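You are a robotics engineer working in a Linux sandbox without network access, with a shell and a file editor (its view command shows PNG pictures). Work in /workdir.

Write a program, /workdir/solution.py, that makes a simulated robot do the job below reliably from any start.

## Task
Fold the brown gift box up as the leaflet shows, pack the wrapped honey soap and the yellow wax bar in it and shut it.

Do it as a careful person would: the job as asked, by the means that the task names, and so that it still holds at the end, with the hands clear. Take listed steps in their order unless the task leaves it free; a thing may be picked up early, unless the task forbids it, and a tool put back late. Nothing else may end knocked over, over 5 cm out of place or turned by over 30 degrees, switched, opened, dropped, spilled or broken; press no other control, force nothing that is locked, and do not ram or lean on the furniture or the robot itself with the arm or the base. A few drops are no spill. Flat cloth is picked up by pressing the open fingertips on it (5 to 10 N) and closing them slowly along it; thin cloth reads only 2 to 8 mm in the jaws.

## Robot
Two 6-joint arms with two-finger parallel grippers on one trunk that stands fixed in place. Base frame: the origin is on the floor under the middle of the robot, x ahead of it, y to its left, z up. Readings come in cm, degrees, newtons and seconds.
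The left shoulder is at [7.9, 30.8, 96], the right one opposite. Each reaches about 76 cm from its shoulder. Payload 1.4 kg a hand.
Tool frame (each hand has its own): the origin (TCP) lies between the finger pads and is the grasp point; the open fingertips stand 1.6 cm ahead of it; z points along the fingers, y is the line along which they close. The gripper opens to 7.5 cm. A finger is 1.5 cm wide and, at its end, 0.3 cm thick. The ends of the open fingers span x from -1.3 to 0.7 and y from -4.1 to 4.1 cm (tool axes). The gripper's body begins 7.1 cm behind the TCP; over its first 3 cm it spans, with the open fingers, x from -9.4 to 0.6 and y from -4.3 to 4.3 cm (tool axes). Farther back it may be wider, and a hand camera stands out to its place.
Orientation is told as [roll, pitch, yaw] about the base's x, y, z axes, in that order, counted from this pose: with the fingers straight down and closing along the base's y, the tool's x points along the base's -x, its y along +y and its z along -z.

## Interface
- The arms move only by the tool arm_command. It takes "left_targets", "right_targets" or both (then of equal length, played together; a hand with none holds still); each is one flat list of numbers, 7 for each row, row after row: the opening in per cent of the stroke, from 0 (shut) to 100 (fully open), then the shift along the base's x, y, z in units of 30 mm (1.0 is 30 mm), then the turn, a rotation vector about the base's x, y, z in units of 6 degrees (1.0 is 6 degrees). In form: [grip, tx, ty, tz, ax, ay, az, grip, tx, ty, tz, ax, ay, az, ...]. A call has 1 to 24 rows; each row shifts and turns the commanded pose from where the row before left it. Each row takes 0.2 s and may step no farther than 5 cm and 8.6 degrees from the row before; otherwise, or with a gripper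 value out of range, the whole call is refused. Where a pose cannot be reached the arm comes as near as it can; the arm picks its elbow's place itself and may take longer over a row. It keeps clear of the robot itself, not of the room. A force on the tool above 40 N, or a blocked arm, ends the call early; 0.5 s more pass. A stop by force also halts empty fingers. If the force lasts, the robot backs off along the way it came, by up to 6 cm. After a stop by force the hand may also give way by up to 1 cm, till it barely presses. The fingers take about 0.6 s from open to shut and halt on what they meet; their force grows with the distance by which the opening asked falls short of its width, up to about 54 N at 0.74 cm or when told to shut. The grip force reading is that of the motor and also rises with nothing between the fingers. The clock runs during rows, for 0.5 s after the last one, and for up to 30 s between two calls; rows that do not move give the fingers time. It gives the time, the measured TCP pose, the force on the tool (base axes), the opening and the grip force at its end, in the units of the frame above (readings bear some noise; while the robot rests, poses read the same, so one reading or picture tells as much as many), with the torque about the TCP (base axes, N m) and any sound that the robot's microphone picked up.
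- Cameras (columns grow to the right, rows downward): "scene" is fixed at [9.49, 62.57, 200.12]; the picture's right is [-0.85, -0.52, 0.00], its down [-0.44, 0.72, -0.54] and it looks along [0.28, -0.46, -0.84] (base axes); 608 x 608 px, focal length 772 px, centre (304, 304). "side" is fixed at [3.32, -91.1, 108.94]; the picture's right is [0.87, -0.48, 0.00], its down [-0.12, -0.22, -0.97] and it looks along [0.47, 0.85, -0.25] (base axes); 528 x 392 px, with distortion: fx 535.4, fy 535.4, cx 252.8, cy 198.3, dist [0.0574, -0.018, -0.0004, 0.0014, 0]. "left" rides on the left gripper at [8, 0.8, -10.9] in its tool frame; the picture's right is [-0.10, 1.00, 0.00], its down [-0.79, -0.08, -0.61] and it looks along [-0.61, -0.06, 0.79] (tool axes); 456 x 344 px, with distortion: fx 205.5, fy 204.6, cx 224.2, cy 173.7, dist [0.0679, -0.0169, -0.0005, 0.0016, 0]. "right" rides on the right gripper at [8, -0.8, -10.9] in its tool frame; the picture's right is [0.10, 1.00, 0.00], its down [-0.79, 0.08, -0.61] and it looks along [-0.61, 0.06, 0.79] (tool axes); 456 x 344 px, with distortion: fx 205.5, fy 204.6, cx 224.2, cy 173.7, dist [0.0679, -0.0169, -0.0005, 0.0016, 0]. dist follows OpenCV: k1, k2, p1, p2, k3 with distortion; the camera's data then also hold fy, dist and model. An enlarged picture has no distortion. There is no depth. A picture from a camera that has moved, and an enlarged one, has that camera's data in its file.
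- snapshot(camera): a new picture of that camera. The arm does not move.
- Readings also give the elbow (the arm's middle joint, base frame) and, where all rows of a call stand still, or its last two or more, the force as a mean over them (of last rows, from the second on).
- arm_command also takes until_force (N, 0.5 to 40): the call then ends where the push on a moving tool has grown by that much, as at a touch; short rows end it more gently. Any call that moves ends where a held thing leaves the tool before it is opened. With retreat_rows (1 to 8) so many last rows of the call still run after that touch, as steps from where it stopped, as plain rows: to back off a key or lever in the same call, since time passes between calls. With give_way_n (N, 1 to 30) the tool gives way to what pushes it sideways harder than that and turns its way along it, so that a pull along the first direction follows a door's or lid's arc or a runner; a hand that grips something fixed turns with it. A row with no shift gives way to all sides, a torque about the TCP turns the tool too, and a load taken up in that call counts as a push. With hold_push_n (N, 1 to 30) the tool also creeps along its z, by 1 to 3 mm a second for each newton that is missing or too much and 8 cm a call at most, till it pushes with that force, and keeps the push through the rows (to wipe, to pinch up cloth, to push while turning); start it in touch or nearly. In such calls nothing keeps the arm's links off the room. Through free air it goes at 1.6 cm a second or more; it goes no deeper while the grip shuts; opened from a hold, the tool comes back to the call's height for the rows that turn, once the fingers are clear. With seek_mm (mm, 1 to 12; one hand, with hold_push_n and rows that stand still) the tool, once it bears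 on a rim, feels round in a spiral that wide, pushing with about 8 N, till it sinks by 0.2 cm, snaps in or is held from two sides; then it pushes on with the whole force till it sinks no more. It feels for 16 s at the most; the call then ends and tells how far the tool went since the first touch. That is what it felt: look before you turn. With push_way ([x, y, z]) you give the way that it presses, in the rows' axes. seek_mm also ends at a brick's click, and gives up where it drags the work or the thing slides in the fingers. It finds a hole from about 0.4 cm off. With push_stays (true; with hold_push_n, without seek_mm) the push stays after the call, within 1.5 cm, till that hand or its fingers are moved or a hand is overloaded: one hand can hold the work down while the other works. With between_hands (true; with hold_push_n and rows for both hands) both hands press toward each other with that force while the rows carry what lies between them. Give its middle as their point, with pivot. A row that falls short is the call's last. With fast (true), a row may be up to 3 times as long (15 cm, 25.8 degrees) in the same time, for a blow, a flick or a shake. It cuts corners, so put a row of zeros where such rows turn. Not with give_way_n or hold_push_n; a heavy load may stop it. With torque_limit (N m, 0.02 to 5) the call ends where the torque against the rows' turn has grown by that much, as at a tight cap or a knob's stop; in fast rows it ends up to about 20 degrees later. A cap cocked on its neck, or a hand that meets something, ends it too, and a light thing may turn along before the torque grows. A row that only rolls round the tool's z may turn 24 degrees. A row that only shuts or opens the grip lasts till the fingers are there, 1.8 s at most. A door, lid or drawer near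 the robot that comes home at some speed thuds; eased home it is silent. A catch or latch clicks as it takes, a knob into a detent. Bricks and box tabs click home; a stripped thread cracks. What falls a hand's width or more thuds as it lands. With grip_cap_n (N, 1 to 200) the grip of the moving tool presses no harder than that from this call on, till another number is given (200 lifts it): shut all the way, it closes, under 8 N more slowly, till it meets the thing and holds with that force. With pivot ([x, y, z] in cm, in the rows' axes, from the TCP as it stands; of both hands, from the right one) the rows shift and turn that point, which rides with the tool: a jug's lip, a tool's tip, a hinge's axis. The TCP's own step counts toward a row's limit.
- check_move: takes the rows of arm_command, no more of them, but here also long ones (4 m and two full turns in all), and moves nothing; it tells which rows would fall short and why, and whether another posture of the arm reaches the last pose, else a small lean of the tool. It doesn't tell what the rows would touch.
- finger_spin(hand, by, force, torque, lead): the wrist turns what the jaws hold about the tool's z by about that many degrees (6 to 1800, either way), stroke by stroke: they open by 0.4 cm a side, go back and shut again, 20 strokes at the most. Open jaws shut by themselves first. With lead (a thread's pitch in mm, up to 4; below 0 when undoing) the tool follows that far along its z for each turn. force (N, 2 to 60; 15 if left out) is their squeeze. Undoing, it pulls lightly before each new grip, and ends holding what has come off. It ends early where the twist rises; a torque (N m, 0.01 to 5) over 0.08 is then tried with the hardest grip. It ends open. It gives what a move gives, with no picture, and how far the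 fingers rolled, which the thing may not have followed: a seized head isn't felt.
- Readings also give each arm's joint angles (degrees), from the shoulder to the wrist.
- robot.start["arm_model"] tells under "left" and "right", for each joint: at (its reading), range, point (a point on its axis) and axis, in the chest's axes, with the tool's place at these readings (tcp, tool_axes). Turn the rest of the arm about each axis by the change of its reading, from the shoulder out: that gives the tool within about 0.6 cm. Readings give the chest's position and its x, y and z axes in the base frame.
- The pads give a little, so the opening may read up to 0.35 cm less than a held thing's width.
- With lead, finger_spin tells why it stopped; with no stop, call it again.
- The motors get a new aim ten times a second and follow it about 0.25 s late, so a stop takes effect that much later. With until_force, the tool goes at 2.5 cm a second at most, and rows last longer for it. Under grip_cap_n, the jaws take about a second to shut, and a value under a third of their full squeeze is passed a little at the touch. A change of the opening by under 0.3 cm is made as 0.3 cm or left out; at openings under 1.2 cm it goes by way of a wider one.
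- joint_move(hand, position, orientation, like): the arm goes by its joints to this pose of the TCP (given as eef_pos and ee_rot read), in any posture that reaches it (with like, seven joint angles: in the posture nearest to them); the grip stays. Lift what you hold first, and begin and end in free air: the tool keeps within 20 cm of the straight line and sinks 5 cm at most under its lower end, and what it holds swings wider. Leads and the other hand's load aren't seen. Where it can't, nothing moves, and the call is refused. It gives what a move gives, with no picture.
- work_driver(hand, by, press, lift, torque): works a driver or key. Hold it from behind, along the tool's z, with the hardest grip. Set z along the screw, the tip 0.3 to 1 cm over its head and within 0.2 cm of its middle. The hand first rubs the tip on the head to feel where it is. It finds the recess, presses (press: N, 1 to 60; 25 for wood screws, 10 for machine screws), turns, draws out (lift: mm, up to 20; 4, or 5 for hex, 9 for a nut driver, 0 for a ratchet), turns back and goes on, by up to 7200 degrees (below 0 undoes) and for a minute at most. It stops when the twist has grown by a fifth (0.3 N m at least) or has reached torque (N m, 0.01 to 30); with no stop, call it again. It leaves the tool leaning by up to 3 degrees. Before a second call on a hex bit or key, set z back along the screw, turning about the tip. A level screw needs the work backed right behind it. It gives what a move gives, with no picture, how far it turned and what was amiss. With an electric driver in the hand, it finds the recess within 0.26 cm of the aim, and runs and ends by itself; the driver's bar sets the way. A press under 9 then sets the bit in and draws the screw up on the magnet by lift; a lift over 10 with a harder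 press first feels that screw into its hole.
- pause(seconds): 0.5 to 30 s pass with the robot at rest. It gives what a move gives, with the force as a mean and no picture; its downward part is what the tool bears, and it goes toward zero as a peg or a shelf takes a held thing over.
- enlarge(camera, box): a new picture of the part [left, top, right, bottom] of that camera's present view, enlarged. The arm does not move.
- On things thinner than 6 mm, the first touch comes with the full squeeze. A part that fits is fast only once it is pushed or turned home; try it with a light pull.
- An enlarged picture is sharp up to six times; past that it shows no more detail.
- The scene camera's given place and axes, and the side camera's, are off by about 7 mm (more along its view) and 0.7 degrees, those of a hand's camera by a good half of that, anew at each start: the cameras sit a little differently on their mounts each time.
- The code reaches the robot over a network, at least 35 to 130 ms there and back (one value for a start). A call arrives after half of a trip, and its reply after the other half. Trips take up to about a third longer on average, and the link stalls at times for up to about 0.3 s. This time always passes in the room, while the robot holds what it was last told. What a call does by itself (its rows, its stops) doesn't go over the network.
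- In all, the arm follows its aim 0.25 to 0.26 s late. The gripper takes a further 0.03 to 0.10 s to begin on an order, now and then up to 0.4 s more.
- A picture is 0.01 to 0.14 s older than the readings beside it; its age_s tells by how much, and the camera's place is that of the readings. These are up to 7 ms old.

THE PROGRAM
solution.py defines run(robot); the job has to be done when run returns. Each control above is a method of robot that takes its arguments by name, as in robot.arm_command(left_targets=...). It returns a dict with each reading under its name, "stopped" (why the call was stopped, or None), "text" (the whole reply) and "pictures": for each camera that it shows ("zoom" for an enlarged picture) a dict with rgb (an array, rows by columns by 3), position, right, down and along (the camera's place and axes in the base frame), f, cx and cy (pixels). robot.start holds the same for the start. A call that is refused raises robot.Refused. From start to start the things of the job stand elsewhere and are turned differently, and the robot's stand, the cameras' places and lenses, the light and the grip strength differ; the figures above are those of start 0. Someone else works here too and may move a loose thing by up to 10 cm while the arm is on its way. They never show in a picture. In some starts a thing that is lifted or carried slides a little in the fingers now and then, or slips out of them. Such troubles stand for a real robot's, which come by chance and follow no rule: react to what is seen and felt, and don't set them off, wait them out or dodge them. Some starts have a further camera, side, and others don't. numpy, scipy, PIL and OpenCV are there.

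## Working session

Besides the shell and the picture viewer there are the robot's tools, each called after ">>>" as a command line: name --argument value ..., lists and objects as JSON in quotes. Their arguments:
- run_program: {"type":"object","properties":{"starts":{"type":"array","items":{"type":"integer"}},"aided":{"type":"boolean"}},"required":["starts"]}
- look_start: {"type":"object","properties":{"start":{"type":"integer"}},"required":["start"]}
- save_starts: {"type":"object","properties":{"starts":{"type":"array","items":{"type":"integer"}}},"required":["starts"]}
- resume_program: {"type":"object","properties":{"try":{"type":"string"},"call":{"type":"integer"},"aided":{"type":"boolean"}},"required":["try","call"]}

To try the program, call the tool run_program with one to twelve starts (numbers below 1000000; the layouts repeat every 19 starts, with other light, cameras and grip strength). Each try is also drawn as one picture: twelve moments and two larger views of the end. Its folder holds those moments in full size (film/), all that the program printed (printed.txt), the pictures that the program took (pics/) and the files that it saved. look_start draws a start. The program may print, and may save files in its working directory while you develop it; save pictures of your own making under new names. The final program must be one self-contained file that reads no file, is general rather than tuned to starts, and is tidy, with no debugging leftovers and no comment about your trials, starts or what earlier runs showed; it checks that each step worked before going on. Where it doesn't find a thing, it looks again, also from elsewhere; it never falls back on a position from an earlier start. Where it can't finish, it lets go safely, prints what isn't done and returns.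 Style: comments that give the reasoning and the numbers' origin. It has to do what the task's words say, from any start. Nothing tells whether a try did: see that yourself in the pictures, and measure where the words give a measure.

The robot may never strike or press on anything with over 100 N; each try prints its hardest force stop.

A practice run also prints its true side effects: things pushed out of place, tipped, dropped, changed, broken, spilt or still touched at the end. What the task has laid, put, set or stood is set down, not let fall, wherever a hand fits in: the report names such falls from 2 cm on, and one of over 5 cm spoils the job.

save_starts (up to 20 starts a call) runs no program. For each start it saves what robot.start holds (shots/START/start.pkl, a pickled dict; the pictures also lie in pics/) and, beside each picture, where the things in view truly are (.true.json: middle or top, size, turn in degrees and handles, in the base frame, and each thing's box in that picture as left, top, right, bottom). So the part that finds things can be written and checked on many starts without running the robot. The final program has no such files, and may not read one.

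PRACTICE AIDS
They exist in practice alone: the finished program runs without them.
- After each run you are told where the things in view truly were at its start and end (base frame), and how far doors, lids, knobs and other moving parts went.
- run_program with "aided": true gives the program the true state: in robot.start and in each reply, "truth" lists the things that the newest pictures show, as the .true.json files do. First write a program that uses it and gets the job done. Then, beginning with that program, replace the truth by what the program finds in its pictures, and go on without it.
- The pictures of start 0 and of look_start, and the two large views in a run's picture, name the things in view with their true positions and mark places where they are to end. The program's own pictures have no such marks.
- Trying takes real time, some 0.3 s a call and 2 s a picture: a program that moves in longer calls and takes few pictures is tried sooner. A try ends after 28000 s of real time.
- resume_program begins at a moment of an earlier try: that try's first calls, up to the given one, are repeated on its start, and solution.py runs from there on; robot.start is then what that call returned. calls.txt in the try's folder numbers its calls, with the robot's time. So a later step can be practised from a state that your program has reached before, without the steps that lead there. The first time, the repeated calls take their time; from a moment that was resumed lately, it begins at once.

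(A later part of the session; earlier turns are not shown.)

View /workdir/runs/114_start344/film.png

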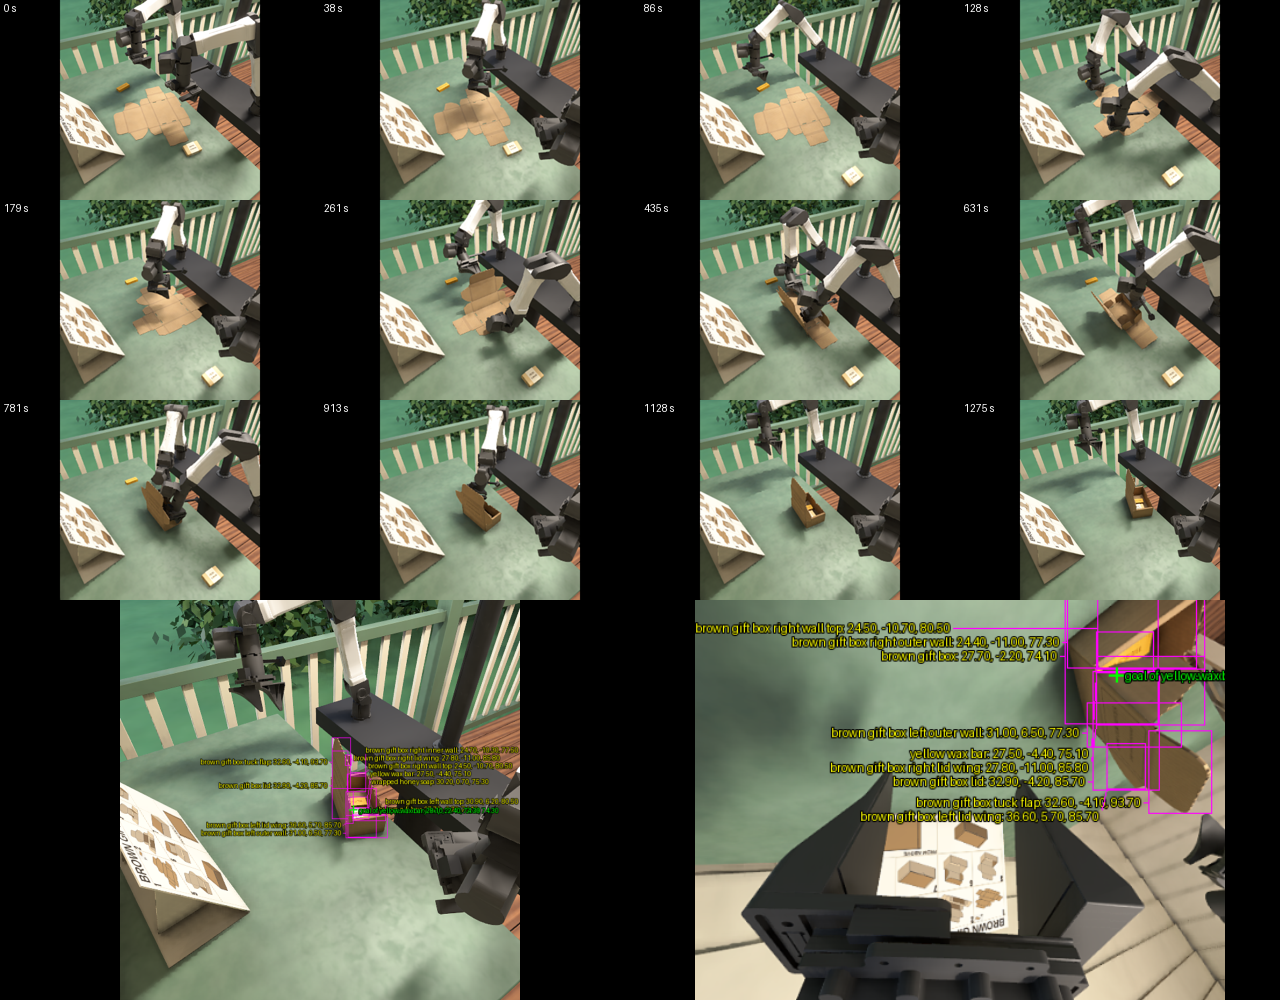

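```bash
cd /workdir && cat fin/65_sides.py
```

```text
# ======================================================================================
# Ears and side walls. The lid now points away from the robot, and each hand works on the
# flaps of its own side while the other holds the box.
# ======================================================================================

def side_crease(job, arm):
    return Crease(job.eyes.box, (-arm.side * SIDE, 0), (-arm.side, 0))


def loose_walls(job):
    """The first finished side holds both walls upright."""
    return {} if job.locked else {"front": (55, 110), "back": (45, 110)}


def fold_ear(job, arm, wall):
    """Push an ear in from outside, low down where the wall is stiff, and on into the box."""
    hands, crease = job.hands, side_crease(job, arm)
    way, lean = (1, 62) if wall == "back" else (-1, 58)

    def at(e, depth, w=1.9):
        return crease.pose(e, w, lean, way * (WALL + 0.13 - depth), swing=swing)

    # At the front, the hand's camera comes near the robot; less swing keeps it off.
    outside = -2 - 4 * cos(job.eyes.angle(wall))
    for swing in (30,) if wall == "back" else (10, 5, 0, -5):
        approach = [at(10, 2, 6), at(7.5, 0), at(6.5, outside), at(3, outside)]
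        if hands.can_follow(arm, approach, lean=10):
            break
    log("ear swing", swing)  #DEV
    hands.travel(arm, To(approach[0], 0, ZERO, TIP), *approach[1:], step=2)
    # The path ends with the ear at about 135 degrees; the push turns with the ear.
    hands.push_along(arm, [
        To(at(e, depth), force=-force * (way * cos(angle) * crease.t + sin(angle) * crease.e))
        for e, depth, angle, force in ((3, 0, 0, 1.5), (3, 1.5, 20, 2), (2, 2.9, 45, 2), (0, 3.1, 80, 2.3),
                                       (-2, 3.1, 100, 2.3), (-3.3, 3.1, 110, 2.3))])
    hands.wait(20)
    arm.bias = np.zeros(6)
    hands.move(arm, To(at(0, 3.1), force=ZERO), at(4, 3.1), at(8, 3, 4), step=1)
    hands.move(arm, at(10, 3, 9))
    ear = f"{arm.name} {wall} ear"
    job.eyes.expect_angles({ear: 85})
    job.eyes.look(folds={**loose_walls(job), ear: (0, 110)})


def fold_ears(job, arm):
    hands, holder = job.hands, job.hands.other(arm)
    put_back(job)
    crease = side_crease(job, holder)

    def at(w, e=-6.5):
        return crease.pose(e + 0.4 * w, w, 22, -2.6, back=8)

    hands.travel(holder, To(at(12, 1), 0, ZERO, TIP))
    hold_down(hands, holder, at, 16)
    for wall in ("front", "back"):
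        if job.eyes.angle(f"{arm.name} {wall} ear") < 68:
            fold_ear(job, arm, wall)
    let_go(hands, holder)
    hands.move(holder, at(9, -7.5), at(12, 1))
    park(hands, arm, holder)
    job.eyes.look(folds=loose_walls(job))


def front_grasp(arm, wall):
    """In the box's frame: the hand on its own half of the front wall, holding it at an angle."""
    out = -arm.side * X
    return tool_at(4.4 * out + (0, -WALL - 3.6 * cos(wall), 3.7),
                   rot(X, 90 - wall) @ axes(-sin(25) * out - cos(25) * Z, out))


def out_of_place(job, leeway=1):
    miss = difference(job.place, job.eyes.box)
    return norm(miss[:3]) > 1.2 * leeway or abs(miss[5]) > 3 * leeway


def take_front_wall(job, arm):
    """Pinch the front wall, and put the box back if it has shifted. Returns the hand's pose."""
    hands, eyes = job.hands, job.eyes
    grasp = front_grasp(arm, 90 if job.locked else 87)
    seen = eyes.box @ shifted(grasp, -1.8 * cos(eyes.angle("front")) * Y)
    if out_of_place(job, 3):        # a wing, 16 cm high, may then stand in the straight way
        hands.travel(arm, To(shifted(seen, 18 * Z), 4, ZERO, TIP))
    hands.travel(arm, To(shifted(seen, 7 * Z), 4, ZERO, TIP), step=2.5)
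    hands.move(arm, seen, step=1.5)
    hands.settle(arm)
    hands.move(arm, To(eyes.box @ grasp, 2))
    pinch(hands, arm, 200)
    if out_of_place(job):
        slide_box(job, arm, grasp)
        hands.travel(arm, eyes.box @ grasp)
        eyes.look(moved=1.5, folds=loose_walls(job))
    return arm.aim.pose


def leave_front_wall(hands, arm):
    hands.move(arm, To(force=ZERO))
    hands.grip(arm, 4)
    hands.travel(arm, arm.aim.pose @ pose(position=-9 * Z), step=1.5)
    park(hands, arm)


def put_back(job, leeway=1.7):
    """Put a shifted box back. On a turned box, only the hand that then leans toward the robot
    keeps its wrist off the lid."""
    if out_of_place(job, leeway):
        miss = difference(job.eyes.box, job.place)
        arm = job.hands.left if miss[5] + 0.8 * miss[1] > 0 else job.hands.right
        take_front_wall(job, arm)
        leave_front_wall(job.hands, arm)
        job.eyes.look(moved=1.5, folds=loose_walls(job))


def tipped(box, deg):
    """The motion that tips the box about its back edge, raising the front."""
    return about(apply(box, (0, WALL + 0.1, 0)), -box[:3, 0], deg)


def raise_side(job, arm, grasp):
    """The holder tips the box, so that a finger gets under the side flap and can lift it."""
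    hands, eyes, holder = job.hands, job.eyes, job.hands.other(arm)
    crease, outer = side_crease(job, arm), arm.name + " outer"

    def at(e, w):
        return crease.pose(e, w, 50, -3.2)

    hands.move(holder, tipped(eyes.box, 12) @ grasp, step=0.5, turn=3)
    hands.travel(arm, To(at(16, 5), 0, ZERO, TIP), step=2.5)
    hands.move(arm, at(15.5, 0.8), step=1.5)
    hands.move(arm, at(12, 0.8), step=0.8)
    hands.move(holder, grasp, To(force=-12 * Z), step=0.5, turn=3)
    eyes.expect_angles({outer: 4})
    eyes.glance(moved=1, folds={**loose_walls(job), outer: (0, 20)})
    crease = side_crease(job, arm)
    hands.push_along(arm, [To(at(*polar((0, 0.1), angle, 11.2)), force=1.3 * crease.inward(angle))
                           for angle in (15, 35, 55, 75, 90)])
    arm.bias = np.zeros(6)
    hands.move(arm, *[To(at(*polar((0, 0.1), angle, 11.2)), force=ZERO) for angle in (70, 50, 35)],
               at(15, 6), at(15, 13), step=1.5)
    eyes.expect_angles({outer: 38})
    eyes.look(folds={**loose_walls(job), outer: (0, 80)})
    if eyes.angle(outer) < 20:
        raise Trouble("the finger did not get under the side flap")


def behind_wing(job, arm, e, angle):
    """The fingertip behind the flat wing, for a back wall at this angle."""
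    t, w = polar((WALL + 0.8, 0), angle, 12.5)
    return side_crease(job, arm).pose(e, w, 62, t, swing=10)


def push_back_wall(job, arm, angle):
    """Friction in the crease keeps the back wall anywhere from 63 to 85 degrees. Unless it is
    near the top of that, its ears stand too high for the side walls to be rolled over them."""
    at, low = partial(behind_wing, job, arm), min(job.eyes.angle("back") - 12, 66)
    job.hands.travel(arm, To(at(14, 75), 0, ZERO, TIP), at(9, low), at(2.8, low), step=2)
    job.hands.move(arm, at(2.8, 70), at(2.8, 80), at(2.8, angle), step=0.7)


def leave_back_wall(job, arm):
    job.hands.move(arm, behind_wing(job, arm, 2.8, 75), behind_wing(job, arm, 8, 75), step=1)
    job.hands.move(arm, side_crease(job, arm).pose(16, 12, 50, -3))
    job.eyes.expect_angles({"back": 84})


def over_side(crease, e, w, lean=50, gap=0):
    """The inner finger's pad at a place; with a negative gap, the outer finger's.
    Leaning back as the hand comes upright keeps the wrist off the lid; low down, the hand has to
    go farther in for that, or its fingers would rest on the front wall."""
    return crease.pose(e, w, lean, -3 + 0.3 * max(0, 2.6 - w), -gap, back=18 * max(0, 1 - lean / 50))


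def roll_side(job, arm):
    """Stand the side flap up and roll its inner wall over the ears, with the open hand astride
    the wall; then squeeze the two walls together."""
    hands, eyes, crease = job.hands, job.eyes, side_crease(job, arm)
    at = partial(over_side, crease)

    def rolled(angle, radius, lean, gap=None, clear=0):
        """The inner finger on the inner wall at this angle to the table; where no gap is given,
        the outer finger stays just clear of the outer wall."""
        e, w = polar(polar((0, HEIGHT + CARD / 2), min(angle - 20, 160), 0.68), angle, radius)
        e, w = e + CARD / 2 * sin(angle) + 0.3 * (angle < 180), w - CARD / 2 * cos(angle)
        gap, push = gap or clear - e, 3.5 * crease.inward(angle)
        return To(at(e, w, lean, gap), gap, push if angle <= 200 else push * Z, crease.pad(-gap))

    def stood_up(angle, radius, lean, gap, force=0):
        """The outer finger on the outer wall, the inner finger over what is bent already."""
        return To(at(*polar((0.2, 0), angle, radius), lean, -gap), gap, force * crease.inward(angle),
                  crease.pad(gap))

    under = min(eyes.angle(arm.name + " outer") - 6, 60)
    if eyes.angle(arm.name + " top") + eyes.angle(arm.name + " inner") < 45:
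        hands.travel(arm, To(at(16, 12), 0, ZERO, TIP), at(15, 5, 58), at(*polar((0, 0), under, 10.5), 58), step=2)
        hands.push_along(arm, [To(at(*polar((0, 0.1), angle, 11)), force=1.1 * crease.inward(angle))
                               for angle in (max(55, under + 8), 75, 90, 98)])
        hands.push_along(arm, [rolled(120, 4.5, 40, 2), rolled(140, 4.5, 28, 4), rolled(160, 4.3, 14, 6),
                               rolled(180, 4.2, 4, 6.2)])
        hands.push_along(arm, [rolled(195, 4.1, 0, clear=1)])
    else:       # it has been rolled before, and has sprung back
        hands.travel(arm, stood_up(40, 18, 55, OPEN), stood_up(25, 11, 58, OPEN), stood_up(under - 4, 5.3, 58, OPEN),
                     step=1.5)
        hands.push_along(arm, [stood_up(angle, 5.3, lean, gap, 3) for angle, lean, gap in (
            (62, 50, 7), (75, 42, 6.5), (86, 30, 6), (88, 14, 5.2))], each=1, gain=0.5)
    hands.push_along(arm, [rolled(angle, radius, 0, clear=clear) for angle, radius, clear in (
        (210, 4, 0.6), (225, 3.9, 0.3), (240, 3.9, 0.14))], each=1)
    # From 250 degrees on the tabs rub on the floor, and the inner wall has to slide up between the
    # pads. Friction locks that unless they squeeze in the wall's lowest third.
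    arm.bias = np.zeros(6)
    hands.move(arm, To(at(-2.7, 2.6, 0, 3), 3, ZERO, crease.pad(-3)), at(-2.7, 1.2, 0, 3), step=0.7)
    peek(job, "die")  #DEV
    # The finished wall is 0.96 thick. If it sticks on the way there, ease off and try again.
    hands.move(arm, To(at(-0.82, 1.4, 0, 0.96), 1.6, ZERO, crease.pad(-0.96)))
    for ease in (0.6, 0.6, 0.9, 1.2, 1.2, 0.6):
        gap = hands.grip(arm, 0)
        log("die gap", gap, hands.reading[arm.name + "_grip_force"], hands.lag(arm))  #DEV
        if gap < 1.02:
            break
        hands.grip(arm, gap + ease)
    if not 0.6 < gap < 1.2:
        raise Trouble("the inner wall is not between the fingers")


def seat_tabs(job, arm, clicks):
    """With the doubled wall in the jaws, stroke it down till both tabs have clicked. The grip
    is light, so that the fingers slide on the outer wall and draw the inner one along."""
    hands = job.hands
    hands.grip(arm, 1.6)
    hands.move(arm, over_side(side_crease(job, arm), -0.82, 3.4, 0, 0.96), step=1)
    hands.grip(arm, 0)
    hands.grip(arm, 0, 8)       # eased off from a hard grip; closing lightly often overshoots
    for _ in range(3):
        hands.move(arm, To(force=-21 * Z), To())
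        log("seat", hands.gap(arm), hands.reading[arm.name + "_grip_force"], hands.lag(arm))  #DEV
        if hands.clicks < clicks: peek(job, "seat")  #DEV
        sunk = max(0, hands.lag(arm)[2])
        hands.move(arm, To(shifted(arm.aim.pose, -sunk * Z), force=ZERO))
        if hands.clicks >= clicks:
            break


def leave_side(job, arm):
    """High enough to clear the inner wall, should that spring back."""
    job.hands.grip(arm, 3)
    job.hands.travel(arm, over_side(side_crease(job, arm), -1.8, 12, 0, 3), step=1)
    park(job.hands, arm)


def side_folds(job, arm):
    """The top is too narrow to be measured; the inner wall's angle takes up its error."""
    return {**loose_walls(job), arm.name + " outer": (0, 95), arm.name + " top": (0, 0),
            arm.name + " inner": (0, 180)}


def fold_side(job, arm):
    hands, eyes, holder = job.hands, job.eyes, job.hands.other(arm)
    outer, top, inner = (f"{arm.name} {name}" for name in ("outer", "top", "inner"))
    clicks = 2 * len(job.locked) + 2        # one for each tab
    put_back(job, 3)
    if eyes.angle(outer) < 83:
        grasp = take_front_wall(job, holder)
        if eyes.angle(outer) < 20:
            raise_side(job, arm, grasp)
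        else:
            hands.move(holder, To(force=-12 * Z))
        if eyes.angle("back") < 81:
            push_back_wall(job, arm, 93)
            leave_back_wall(job, arm)
            eyes.look(folds=loose_walls(job))
        roll_side(job, arm)
    else:       # the tabs have caught in their slots, but are not home
        take_front_wall(job, holder)
        crease = side_crease(job, arm)
        hands.travel(arm, To(over_side(crease, -1.8, 10, 0, 3), 3, ZERO, crease.pad(-0.96)))
        hands.move(arm, over_side(crease, -1.8, 3.4, 0, 3), step=1.5)
        hands.settle(arm)
    seat_tabs(job, arm, clicks)
    if hands.clicks < clicks and not job.locked:
        # The back ear holds the wall's top up, and gives way only if its own wall is righted.
        leave_front_wall(hands, holder)
        push_back_wall(job, holder, 97)
        seat_tabs(job, arm, clicks)
        leave_back_wall(job, holder)
        leave_side(job, arm)
        park(hands, holder)
    else:
        leave_side(job, arm)
        leave_front_wall(hands, holder)
    eyes.expect_angles({outer: 90, top: 80, inner: 100})
    eyes.look(moved=1.5, folds=side_folds(job, arm) if hands.clicks < clicks else loose_walls(job))
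    if hands.clicks >= clicks:
        job.locked.append(arm)
        eyes.lock({outer: 90, top: 84, inner: 96, f"{arm.name} front ear": 90, f"{arm.name} back ear": 90})
        eyes.look(folds={"front": (85, 91), "back": (80, 91)})
```

```bash
cd /workdir && cat fin/75_lid.py fin/90_run.py; sed -n 92,130p runs/114_start344/log.txt
```

```text
# ======================================================================================
# The lid. Its wings must stand a little past square to find their way into the box.
# ======================================================================================

LID_LENGTH = TUCK - LID
LID_FOLDS = {"lid": (-10, 92), "tuck": (0, 116)}


def lid_frame(job, angle=None):
    """On the lid's crease: x along u, y up the lid, z out of its inner face."""
    shape = job.eyes.shape.copy()
    if angle is not None:
        shape[3 + INDEX["lid"]] = angle
    return panel_frames(shape)[INDEX["lid"]] @ pose(position=(0, LID, CARD / 2))


def tuck_frame(job, lid, tuck):
    """The same on the tuck's crease, for these angles of lid and tuck."""
    return lid_frame(job, lid) @ pose(rot(X, tuck), LID_LENGTH * Y)


def from_side(out, lean, up=Z):
    """The hand leans outward from up, with its fins pointing inward."""
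    return axes(-sin(lean) * out - cos(lean) * up, out)


def fold_wing(job, arm):
    """Sweep a wing round with one finger till it lies nearly flat on the lid."""
    hands, eyes, holder = job.hands, job.eyes, job.hands.other(arm)
    put_back(job, 3)
    wing, grasp = arm.name + " wing", take_front_wall(job, holder)
    # The push on the wing is high up and would lift the front, so the holder leans on that.
    hands.move(holder, To(force=-14 * Z), about(apply(grasp, TIP), eyes.box[:3, 0], -4) @ grasp)
    eyes.glance()
    crease, lid = side_crease(job, arm), lid_frame(job)

    def at(angle, force=0):
        frame = lid @ pose(rot(Y, arm.side * angle), (-arm.side * WING, 4.7, 0))
        swing = np.interp(angle, (0, 60, 130), (0, 10, 30))
        rotation = from_side(cos(swing) * crease.e - sin(swing) * crease.t, 72)
        return To(tool_at(apply(frame, (-arm.side * 3.9, 0, -0.4)), rotation), 0, force * frame[:3, 2], TIP)

    first = eyes.angle(wing) - 25
    start = at(first).pose
    hands.travel(arm, To(shifted(start, 8 * crease.e + 4 * Z), 0, ZERO, TIP), shifted(start, 4 * crease.e),
                 start, step=2)
    hands.settle(arm)
    hands.push_along(arm, [at(angle, 3.5 if angle < 50 else 3) for angle in (*range(5, 146, 20), 168)
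                           if angle > first], each=1, step=0.8, gain=0.5)
    hands.wait(20)
    arm.bias = np.zeros(6)
    hands.move(arm, at(150, 2.5), at(130, 1.6), at(110, 0.8), at(90), at(65), step=0.8)
    hands.move(arm, shifted(arm.aim.pose, 6 * crease.e + 3 * Z))
    park(hands, arm)
    hands.move(holder, grasp)
    leave_front_wall(hands, holder)
    eyes.expect_angles({wing: 100})
    eyes.look(folds={wing: (0, 130)})


def fold_tuck(job, arm):
    """Pinch the tuck and turn it about its crease. It is folded only so far that it will still
    spring against the front wall, which is what keeps the lid shut."""
    hands, eyes, holder = job.hands, job.eyes, job.hands.other(arm)
    put_back(job, 3)
    take_front_wall(job, holder)
    hands.move(holder, To(force=-14 * Z))
    eyes.glance()
    out, lid, tuck = side_crease(job, arm).e, eyes.angle("lid"), eyes.angle("tuck")

    def at(lid, tuck):
        frame = tuck_frame(job, lid, tuck)
        return tool_at(apply(frame, (-arm.side * 4.8, 4.3, 0)), from_side(out, 42, frame[:3, 1]))

    def drawn_back(by, aside=0):
        return shifted(grasp, aside * out - by * grasp[:3, 2])

    grasp = at(lid, tuck)
    hands.travel(arm, To(drawn_back(7, 3), 4, ZERO, TIP), drawn_back(4), grasp, step=2)
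    hands.settle(arm)
    pinch(hands, arm, 30)
    # The lid is held back a little, so that its own crease doesn't bend instead.
    hands.move(arm, *[at(*angles) for angles in np.linspace((lid, tuck), (-6, 88), 10)], step=1, turn=5)
    hands.wait(10)
    hands.move(arm, at(-4, 79), at(-2, 66), at(0, 55), step=1, turn=5)
    hands.grip(arm, 3)
    grasp = arm.aim.pose
    hands.travel(arm, drawn_back(5), drawn_back(5, 6), step=1.5)
    park(hands, arm)
    leave_front_wall(hands, holder)
    eyes.expect_angles({"tuck": 48})
    eyes.look(folds=LID_FOLDS)


def shut_lid(job, arm):
    """The open hand holds the lid's bend between its fingertips: the near one keeps the tuck
    turned in while the far one brings the lid down. The other hand backs the box."""
    hands, eyes, holder = job.hands, job.eyes, job.hands.other(arm)
    if eyes.angle("lid") > 66:
        return press_lid(job, arm)
    put_back(job)
    out, crease = side_crease(job, arm).e, side_crease(job, holder)
    far_side = np.sign(from_side(out, 22)[:3, 1] @ crease.t) * Y

    def behind(clear):
        return crease.pose(1 - SIDE, 5.2, 55, WALL + 0.95 + clear, swing=-5)

    def turned(lean):
        return rot(eyes.box[:3, 0], lean) @ from_side(out, 22)

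    def astride(lid, tuck, radius, lean, on_tuck=0, on_lid=0, wide=0, clear=0):
        """A fingertip's corner stands out by 0.25 cm toward a level face."""
        base, flap = lid_frame(job, lid), tuck_frame(job, lid, tuck)
        near = apply(flap, (0, radius, -CARD / 2 - 0.25 * abs(flap[2, 2]) - clear))
        depth = (near - base[:3, 3]) @ base[:3, 2] + CARD / 2 + 0.25 * abs(base[2, 2])
        gap = min(OPEN, depth / max(-turned(lean) @ far_side @ base[:3, 2], 0.01) + wide)
        pad = TIP - gap / 2 * far_side
        return To(tool_at(near, turned(lean), pad), gap, on_tuck * flap[:3, 2] + on_lid * base[:3, 2], pad)

    def pressing(lid, along, lean, gap, force):
        base, pad = lid_frame(job, lid), TIP + gap / 2 * far_side
        return To(tool_at(apply(base, (0, along, -0.39)), turned(lean), pad), gap, force * base[:3, 2], pad)

    way_in = [shifted(behind(2), 14 * crease.e + 8 * Z), shifted(behind(2), 8 * crease.e + 2 * Z), behind(2)]
    hands.travel(holder, To(way_in[0], 0, ZERO, TIP), *way_in[1:], step=2)
    hands.move(holder, behind(-0.2), step=0.6)
    hands.settle(holder)
    start = astride(eyes.angle("lid"), eyes.angle("tuck"), 4.8, 5, wide=9, clear=1)
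    hands.travel(arm, To(shifted(start.pose, 4 * Z + 10 * out), OPEN, ZERO, start.point),
                 shifted(start.pose, 3 * Z), start, step=2)
    hands.settle(arm)
    # Pushing the tuck bends the lid's crease by up to 10 degrees as well.
    lid = min(eyes.angle("lid"), 38)
    hands.push_along(arm, [astride(lid + 5, 60, 4.8, 5, 1.3, wide=9), astride(lid + 8, 72, 4.8, 5, 2.5, wide=9),
                           astride(lid + 9, 85, 4.7, 5, 3.5, wide=9), astride(lid + 9, 98, 4.5, 3, 4, wide=3),
                           astride(lid + 10, 110, 4.2, 0, 4.3, wide=0.5)], each=1, gain=0.5)
    hands.move(holder, To(force=-1.5 * crease.t))
    # The tuck's edge passes the front wall's top at a lid angle of 58 degrees. At 114 degrees
    # the tuck rests on the wings, and then it clears that wall by 0.8 cm.
    hands.push_along(arm, [astride(*row) for row in (
        (22, 114, 4.2, 2, 3.5, 1.5), (35, 115, 4.2, 8, 3.5, 2), (46, 116, 4.2, 14, 3.5, 2.5),
        (55, 116, 4.1, 18, 3.5, 3), (62, 114, 3.9, 20, 3.5, 3), (67, 113, 3.7, 20, 3, 3.5))
        if row[0] > lid + 5], each=1, gain=0.5)
    peek(job, "lid67")  #DEV
    # The near finger lets go, and rises clear of the front wall before it opens wide.
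    gap = arm.aim.gap
    along = apply(inverse(lid_frame(job, 67)) @ arm.aim.pose, TIP + gap / 2 * far_side)[1]
    arm.bias = np.zeros(6)
    hands.move(arm, pressing(67, along, 20, gap + 0.5, 4.5))
    hands.move(holder, To(force=ZERO))
    hands.move(arm, pressing(69, along, 2, gap + 0.8, 5), pressing(71, along, 2, OPEN, 5), step=0.6, turn=4)
    peek(job, "opened")  #DEV
    hands.push_along(arm, [pressing(angle, along + 0.5, 2, OPEN, force)
                           for angle, force in ((78, 5), (85, 5), (91, 8))], each=1, gain=0.5)
    hands.wait(25)
    let_go(hands, arm)
    hands.move(arm, shifted(arm.aim.pose, 7 * Z), step=0.6)
    park(hands, arm)
    hands.travel(holder, *way_in[::-1], step=2)
    park(hands, holder)
    eyes.expect_angles({"lid": 90, "tuck": 90})
    eyes.look(moved=2, folds=LID_FOLDS)


def press_lid(job, arm):
    """Press a lid home whose tuck is inside, with one fingertip near its front edge."""
    hands, eyes = job.hands, job.eyes

    def at(lid, clear=0):
        return tool_at(apply(lid_frame(job, lid), (0, 8.5, -0.3)) + clear * Z, leaning(arm, 10))

    hands.travel(arm, To(at(70, 6), 0, ZERO, TIP), at(eyes.angle("lid"), 1))
    hands.move(arm, at(90), To(force=-9 * Z), step=0.4)
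    hands.wait(30)
    let_go(hands, arm)
    hands.move(arm, at(90, 7), step=0.8)
    park(hands, arm)
    eyes.expect_angles({"lid": 90, "tuck": 90})
    eyes.look(moved=1, folds=LID_FOLDS)


# ======================================================================================
# The job: the leaflet's steps in their order, each checked and, if need be, done again.
# ======================================================================================

# What a step is called, what does it, what tells that it is done, and what looks anew at
# all that it may have moved.
Step = namedtuple("Step", "name do done review")


class Job:
    def __init__(self, robot):
        self.hands = Hands(robot)
        self.eyes = Eyes(self.hands)
        self.table = self.first_place = self.place = self.swept = None
        self.bars = []
        self.laid_in = {}       # the bars that are in the box, with their poses in its frame
        self.locked = []        # the arms on whose sides the wall has clicked home


def withdraw(job):
    """Get both hands out of whatever they were doing, dropping nothing. A hand that pinches the
    box or presses on it goes last, so that the other does not take the box along."""
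    hands = job.hands
    for arm in sorted(hands.arms, key=lambda arm: 0.05 < hands.gap(arm) < 0.6 or arm.aim.force[2] < -10):
        let_go(hands, arm)
        trail, arm.trail = arm.trail, []
        if trail and hands.gap(arm) > 1:     # a bar is still held: take it back and lay it down
            hands.travel(arm, *trail[::-1], step=1)
        if hands.gap(arm) > arm.aim.gap + 0.1:
            hands.grip(arm, min(hands.gap(arm) + 1.4, OPEN))
        tool = arm.aim.pose
        if norm(difference(tool, hand_pose(arm, *ASIDE))[:3]) > 3:
            # Back along the fingers, then up over the standing lid, which is 22 cm high.
            back = shifted(tool, -8 * tool[:3, 2])
            hands.travel(arm, back, shifted(back, max(0, TABLE + 25 - back[2, 3]) * Z), step=1.5)
        park(hands, arm)


def find_box(job, folds):
    """Look for the box from the parking places and, failing that, from others."""
    hands = job.hands
    for place in (ASIDE, *SIDE_VIEWS):
        for arm in hands.arms:
            hands.travel(arm, hand_pose(arm, *place))
        if job.eyes.glance(3, folds) or job.eyes.absorb(job.eyes.pictures, 30, folds):
            return park(hands, *hands.arms)
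    raise Trouble("the box was not found")


def steps(job):
    eyes, left, right = job.eyes, job.hands.left, job.hands.right

    def folding(name, do, least, *panels, **loose):
        """Done when these panels stand at least at that angle."""
        folds = {**loose, **{panel: (0, 115) for panel in panels}}
        return Step(name, do, lambda: all(eyes.angle(panel) > least for panel in panels),
                    lambda: find_box(job, {**loose_walls(job), **folds}))

    def find_bars():
        find_box(job, {})
        for bar in job.bars:
            if bar not in job.laid_in:
                look_for(job, bar)
                note_if_inside(job, bar)
        if job.laid_in:
            check_contents(job, left)

    # The least angles lie some 15 degrees under those at which a well folded panel stays.
    yield Step("lay the blank out", partial(arrange, job), lambda: not eyes.calibrating, lambda: None)
    yield folding("fold the back wall", partial(fold_back_wall, job), 60, "back", front=(0, 0), tuck=(0, 50))
    yield folding("fold the front wall", partial(fold_front_wall, job), 66, "front")
    yield Step("turn the box", partial(turn_box, job), lambda: not out_of_place(job, 1.7),
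               lambda: find_box(job, loose_walls(job)))
    for arm in (right, left):
        yield folding(f"fold the {arm.name} ears", partial(fold_ears, job, arm), 68,
                      f"{arm.name} front ear", f"{arm.name} back ear")
    for arm in (right, left):
        yield Step(f"lock the {arm.name} side", partial(fold_side, job, arm), lambda: arm in job.locked,
                   lambda: find_box(job, side_folds(job, arm)))
    yield Step("pack the soap and the wax bar", partial(pack, job),
               lambda: all(packed(job, bar) for bar in job.bars), find_bars)
    for arm in (right, left):
        yield folding(f"fold the {arm.name} wing", partial(fold_wing, job, arm), 88, f"{arm.name} wing")
    yield folding("fold the tuck", partial(fold_tuck, job, left), 36, "tuck", lid=(-10, 40))
    yield Step("shut the lid", partial(shut_lid, job, left),
               lambda: eyes.angle("lid") > 82 and eyes.angle("tuck") > 80, lambda: find_box(job, LID_FOLDS))


def attempt(job, step, tries=7):
    """Do a step till it is seen to be done. After any mishap, withdraw and look afresh."""
    upset = False
    for left in range(tries, -1, -1):
        try:
            if upset:
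                withdraw(job)
                step.review()
                upset = False
            if step.done():
                return True
            if left:
                log("STEP", step.name, tries - left)  #DEV
                step.do()
        except Exception as mishap:
            print(f"Trying to {step.name}: {mishap}.")
            dev_mishap(job, mishap)  #DEV
            upset = True
    return False


def run(robot):
    job = Job(robot)
    for step in steps(job):
        if skip_step():  #DEV
            continue  #DEV
        if not attempt(job, step):
            print(f"Not done: could not {step.name}; the steps after that were left undone.")
            log("GAVE UP", step.name)  #DEV
            try:
                withdraw(job)
            except Trouble as trouble:
                print(f"The hands could not be withdrawn: {trouble}.")
            return
        if end_step(job):  #DEV
            return  #DEV
    print("The box is folded, packed and shut.")
MARK packed call 542 t 938.40 cpu 86
STEP fold the right wing 0
fit106 c555 lrs q0.94/437 box 37.8 0.0 -89 (err -0.7 -0.3 -0 tilt 2)
fit107 c559 lrs q0.95/408 box 37.8 0.2 -89 (err -0.6 -0.2 -0)
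  lag 562 r 12.1 5.8 11.1 | 0.7 1.0 -1.3
  lag 563 r 11.9 4.4 11.1 | 0.3 -0.2 -0.7
  lag 564 r 11.2 3.2 11.1 | -0.1 -1.0 0.3
  lag 565 r 10.2 2.3 11.1 | -0.6 -1.6 1.2
  lag 566 r 8.9 1.9 11.1 | -1.1 -2.1 1.8
  lag 567 r 7.5 1.8 11.1 | -1.0 -1.2 2.3
  lag 568 r 6.3 2.3 11.1 | -0.3 -0.3 2.0
  lag 569 r 5.2 3.1 11.1 | -0.4 -0.7 1.3
  lag 570 r 4.4 4.5 11.1 | -0.5 -0.8 0.8
fit108 c582 lrs q0.98/713 box 38.0 0.2 -89 (err -0.7 -0.2 -0) Rwi=64[71]
STEP fold the right wing 1
fit109 c592 lrs q0.98/427 box 38.1 0.2 -89 (err -0.7 -0.2 -0)
  lag 595 r 11.2 3.1 11.1 | 1.1 2.1 -0.5
  lag 596 r 10.2 2.2 11.1 | 0.1 0.3 0.8
  lag 597 r 8.9 1.7 11.1 | -0.5 -0.8 1.7
  lag 598 r 7.5 1.7 11.1 | -0.9 -1.8 1.8
  lag 599 r 6.3 2.1 11.1 | -1.1 -1.7 1.7
  lag 600 r 5.2 3.0 11.1 | -0.7 -1.2 1.0
  lag 601 r 4.4 4.4 11.1 | -0.8 -1.1 0.6
fit110 c613 lrs q0.98/699 box 38.3 0.3 -89 (err -0.7 -0.2 -0) Rwi=104[104]
MARK wingR call 613 t 1077.70 cpu 90
STEP fold the left wing 0
MISHAP 618 the fingers missed the card
PEEK mishap 621 37.8 -0.1 -92.0 0.0 front=89 back=90 Rfrea=90 Rbaea=90 Rou=90 Rto=81 Rin=98 Rwi=92 Lfrea=90 Lto=83 Lin=96
fit111 c631 lrs q0.98/721 box 37.1 -0.3 -92 (err -0.7 -0.2 -0) Rwi=103[92] Lwi=0[0]
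STEP fold the left wing 1
MISHAP 638 the fingers missed the card
PEEK mishap 641 36.5 -0.5 -95.0 0.0 front=89 back=90 Rfrea=90 Rbaea=90 Rou=90 Rto=81 Rin=98 Rwi=92 Lfrea=90 Lto=83 Lin=96
fit112 c651 lrs q0.99/672 box 35.8 -0.8 -96 (err -0.7 -0.3 -1) Rwi=98[92] Lwi=-0[0]
STEP fold the left wing 2
MISHAP 658 the fingers missed the card
PEEK mishap 661 35.1 -1.0 -100.0 0.0 front=89 back=90 Rfrea=90 Rbaea=90 Rou=90 Rto=81 Rin=98 Rwi=91 Lfrea=90 Lto=83 Lin=96
fit113 c671 lrs q0.98/701 box 34.4 -1.2 -100 (err -0.7 -0.2 0) Lwi=-1[0]
STEP fold the left wing 3
MISHAP 679 the fingers missed the card
```

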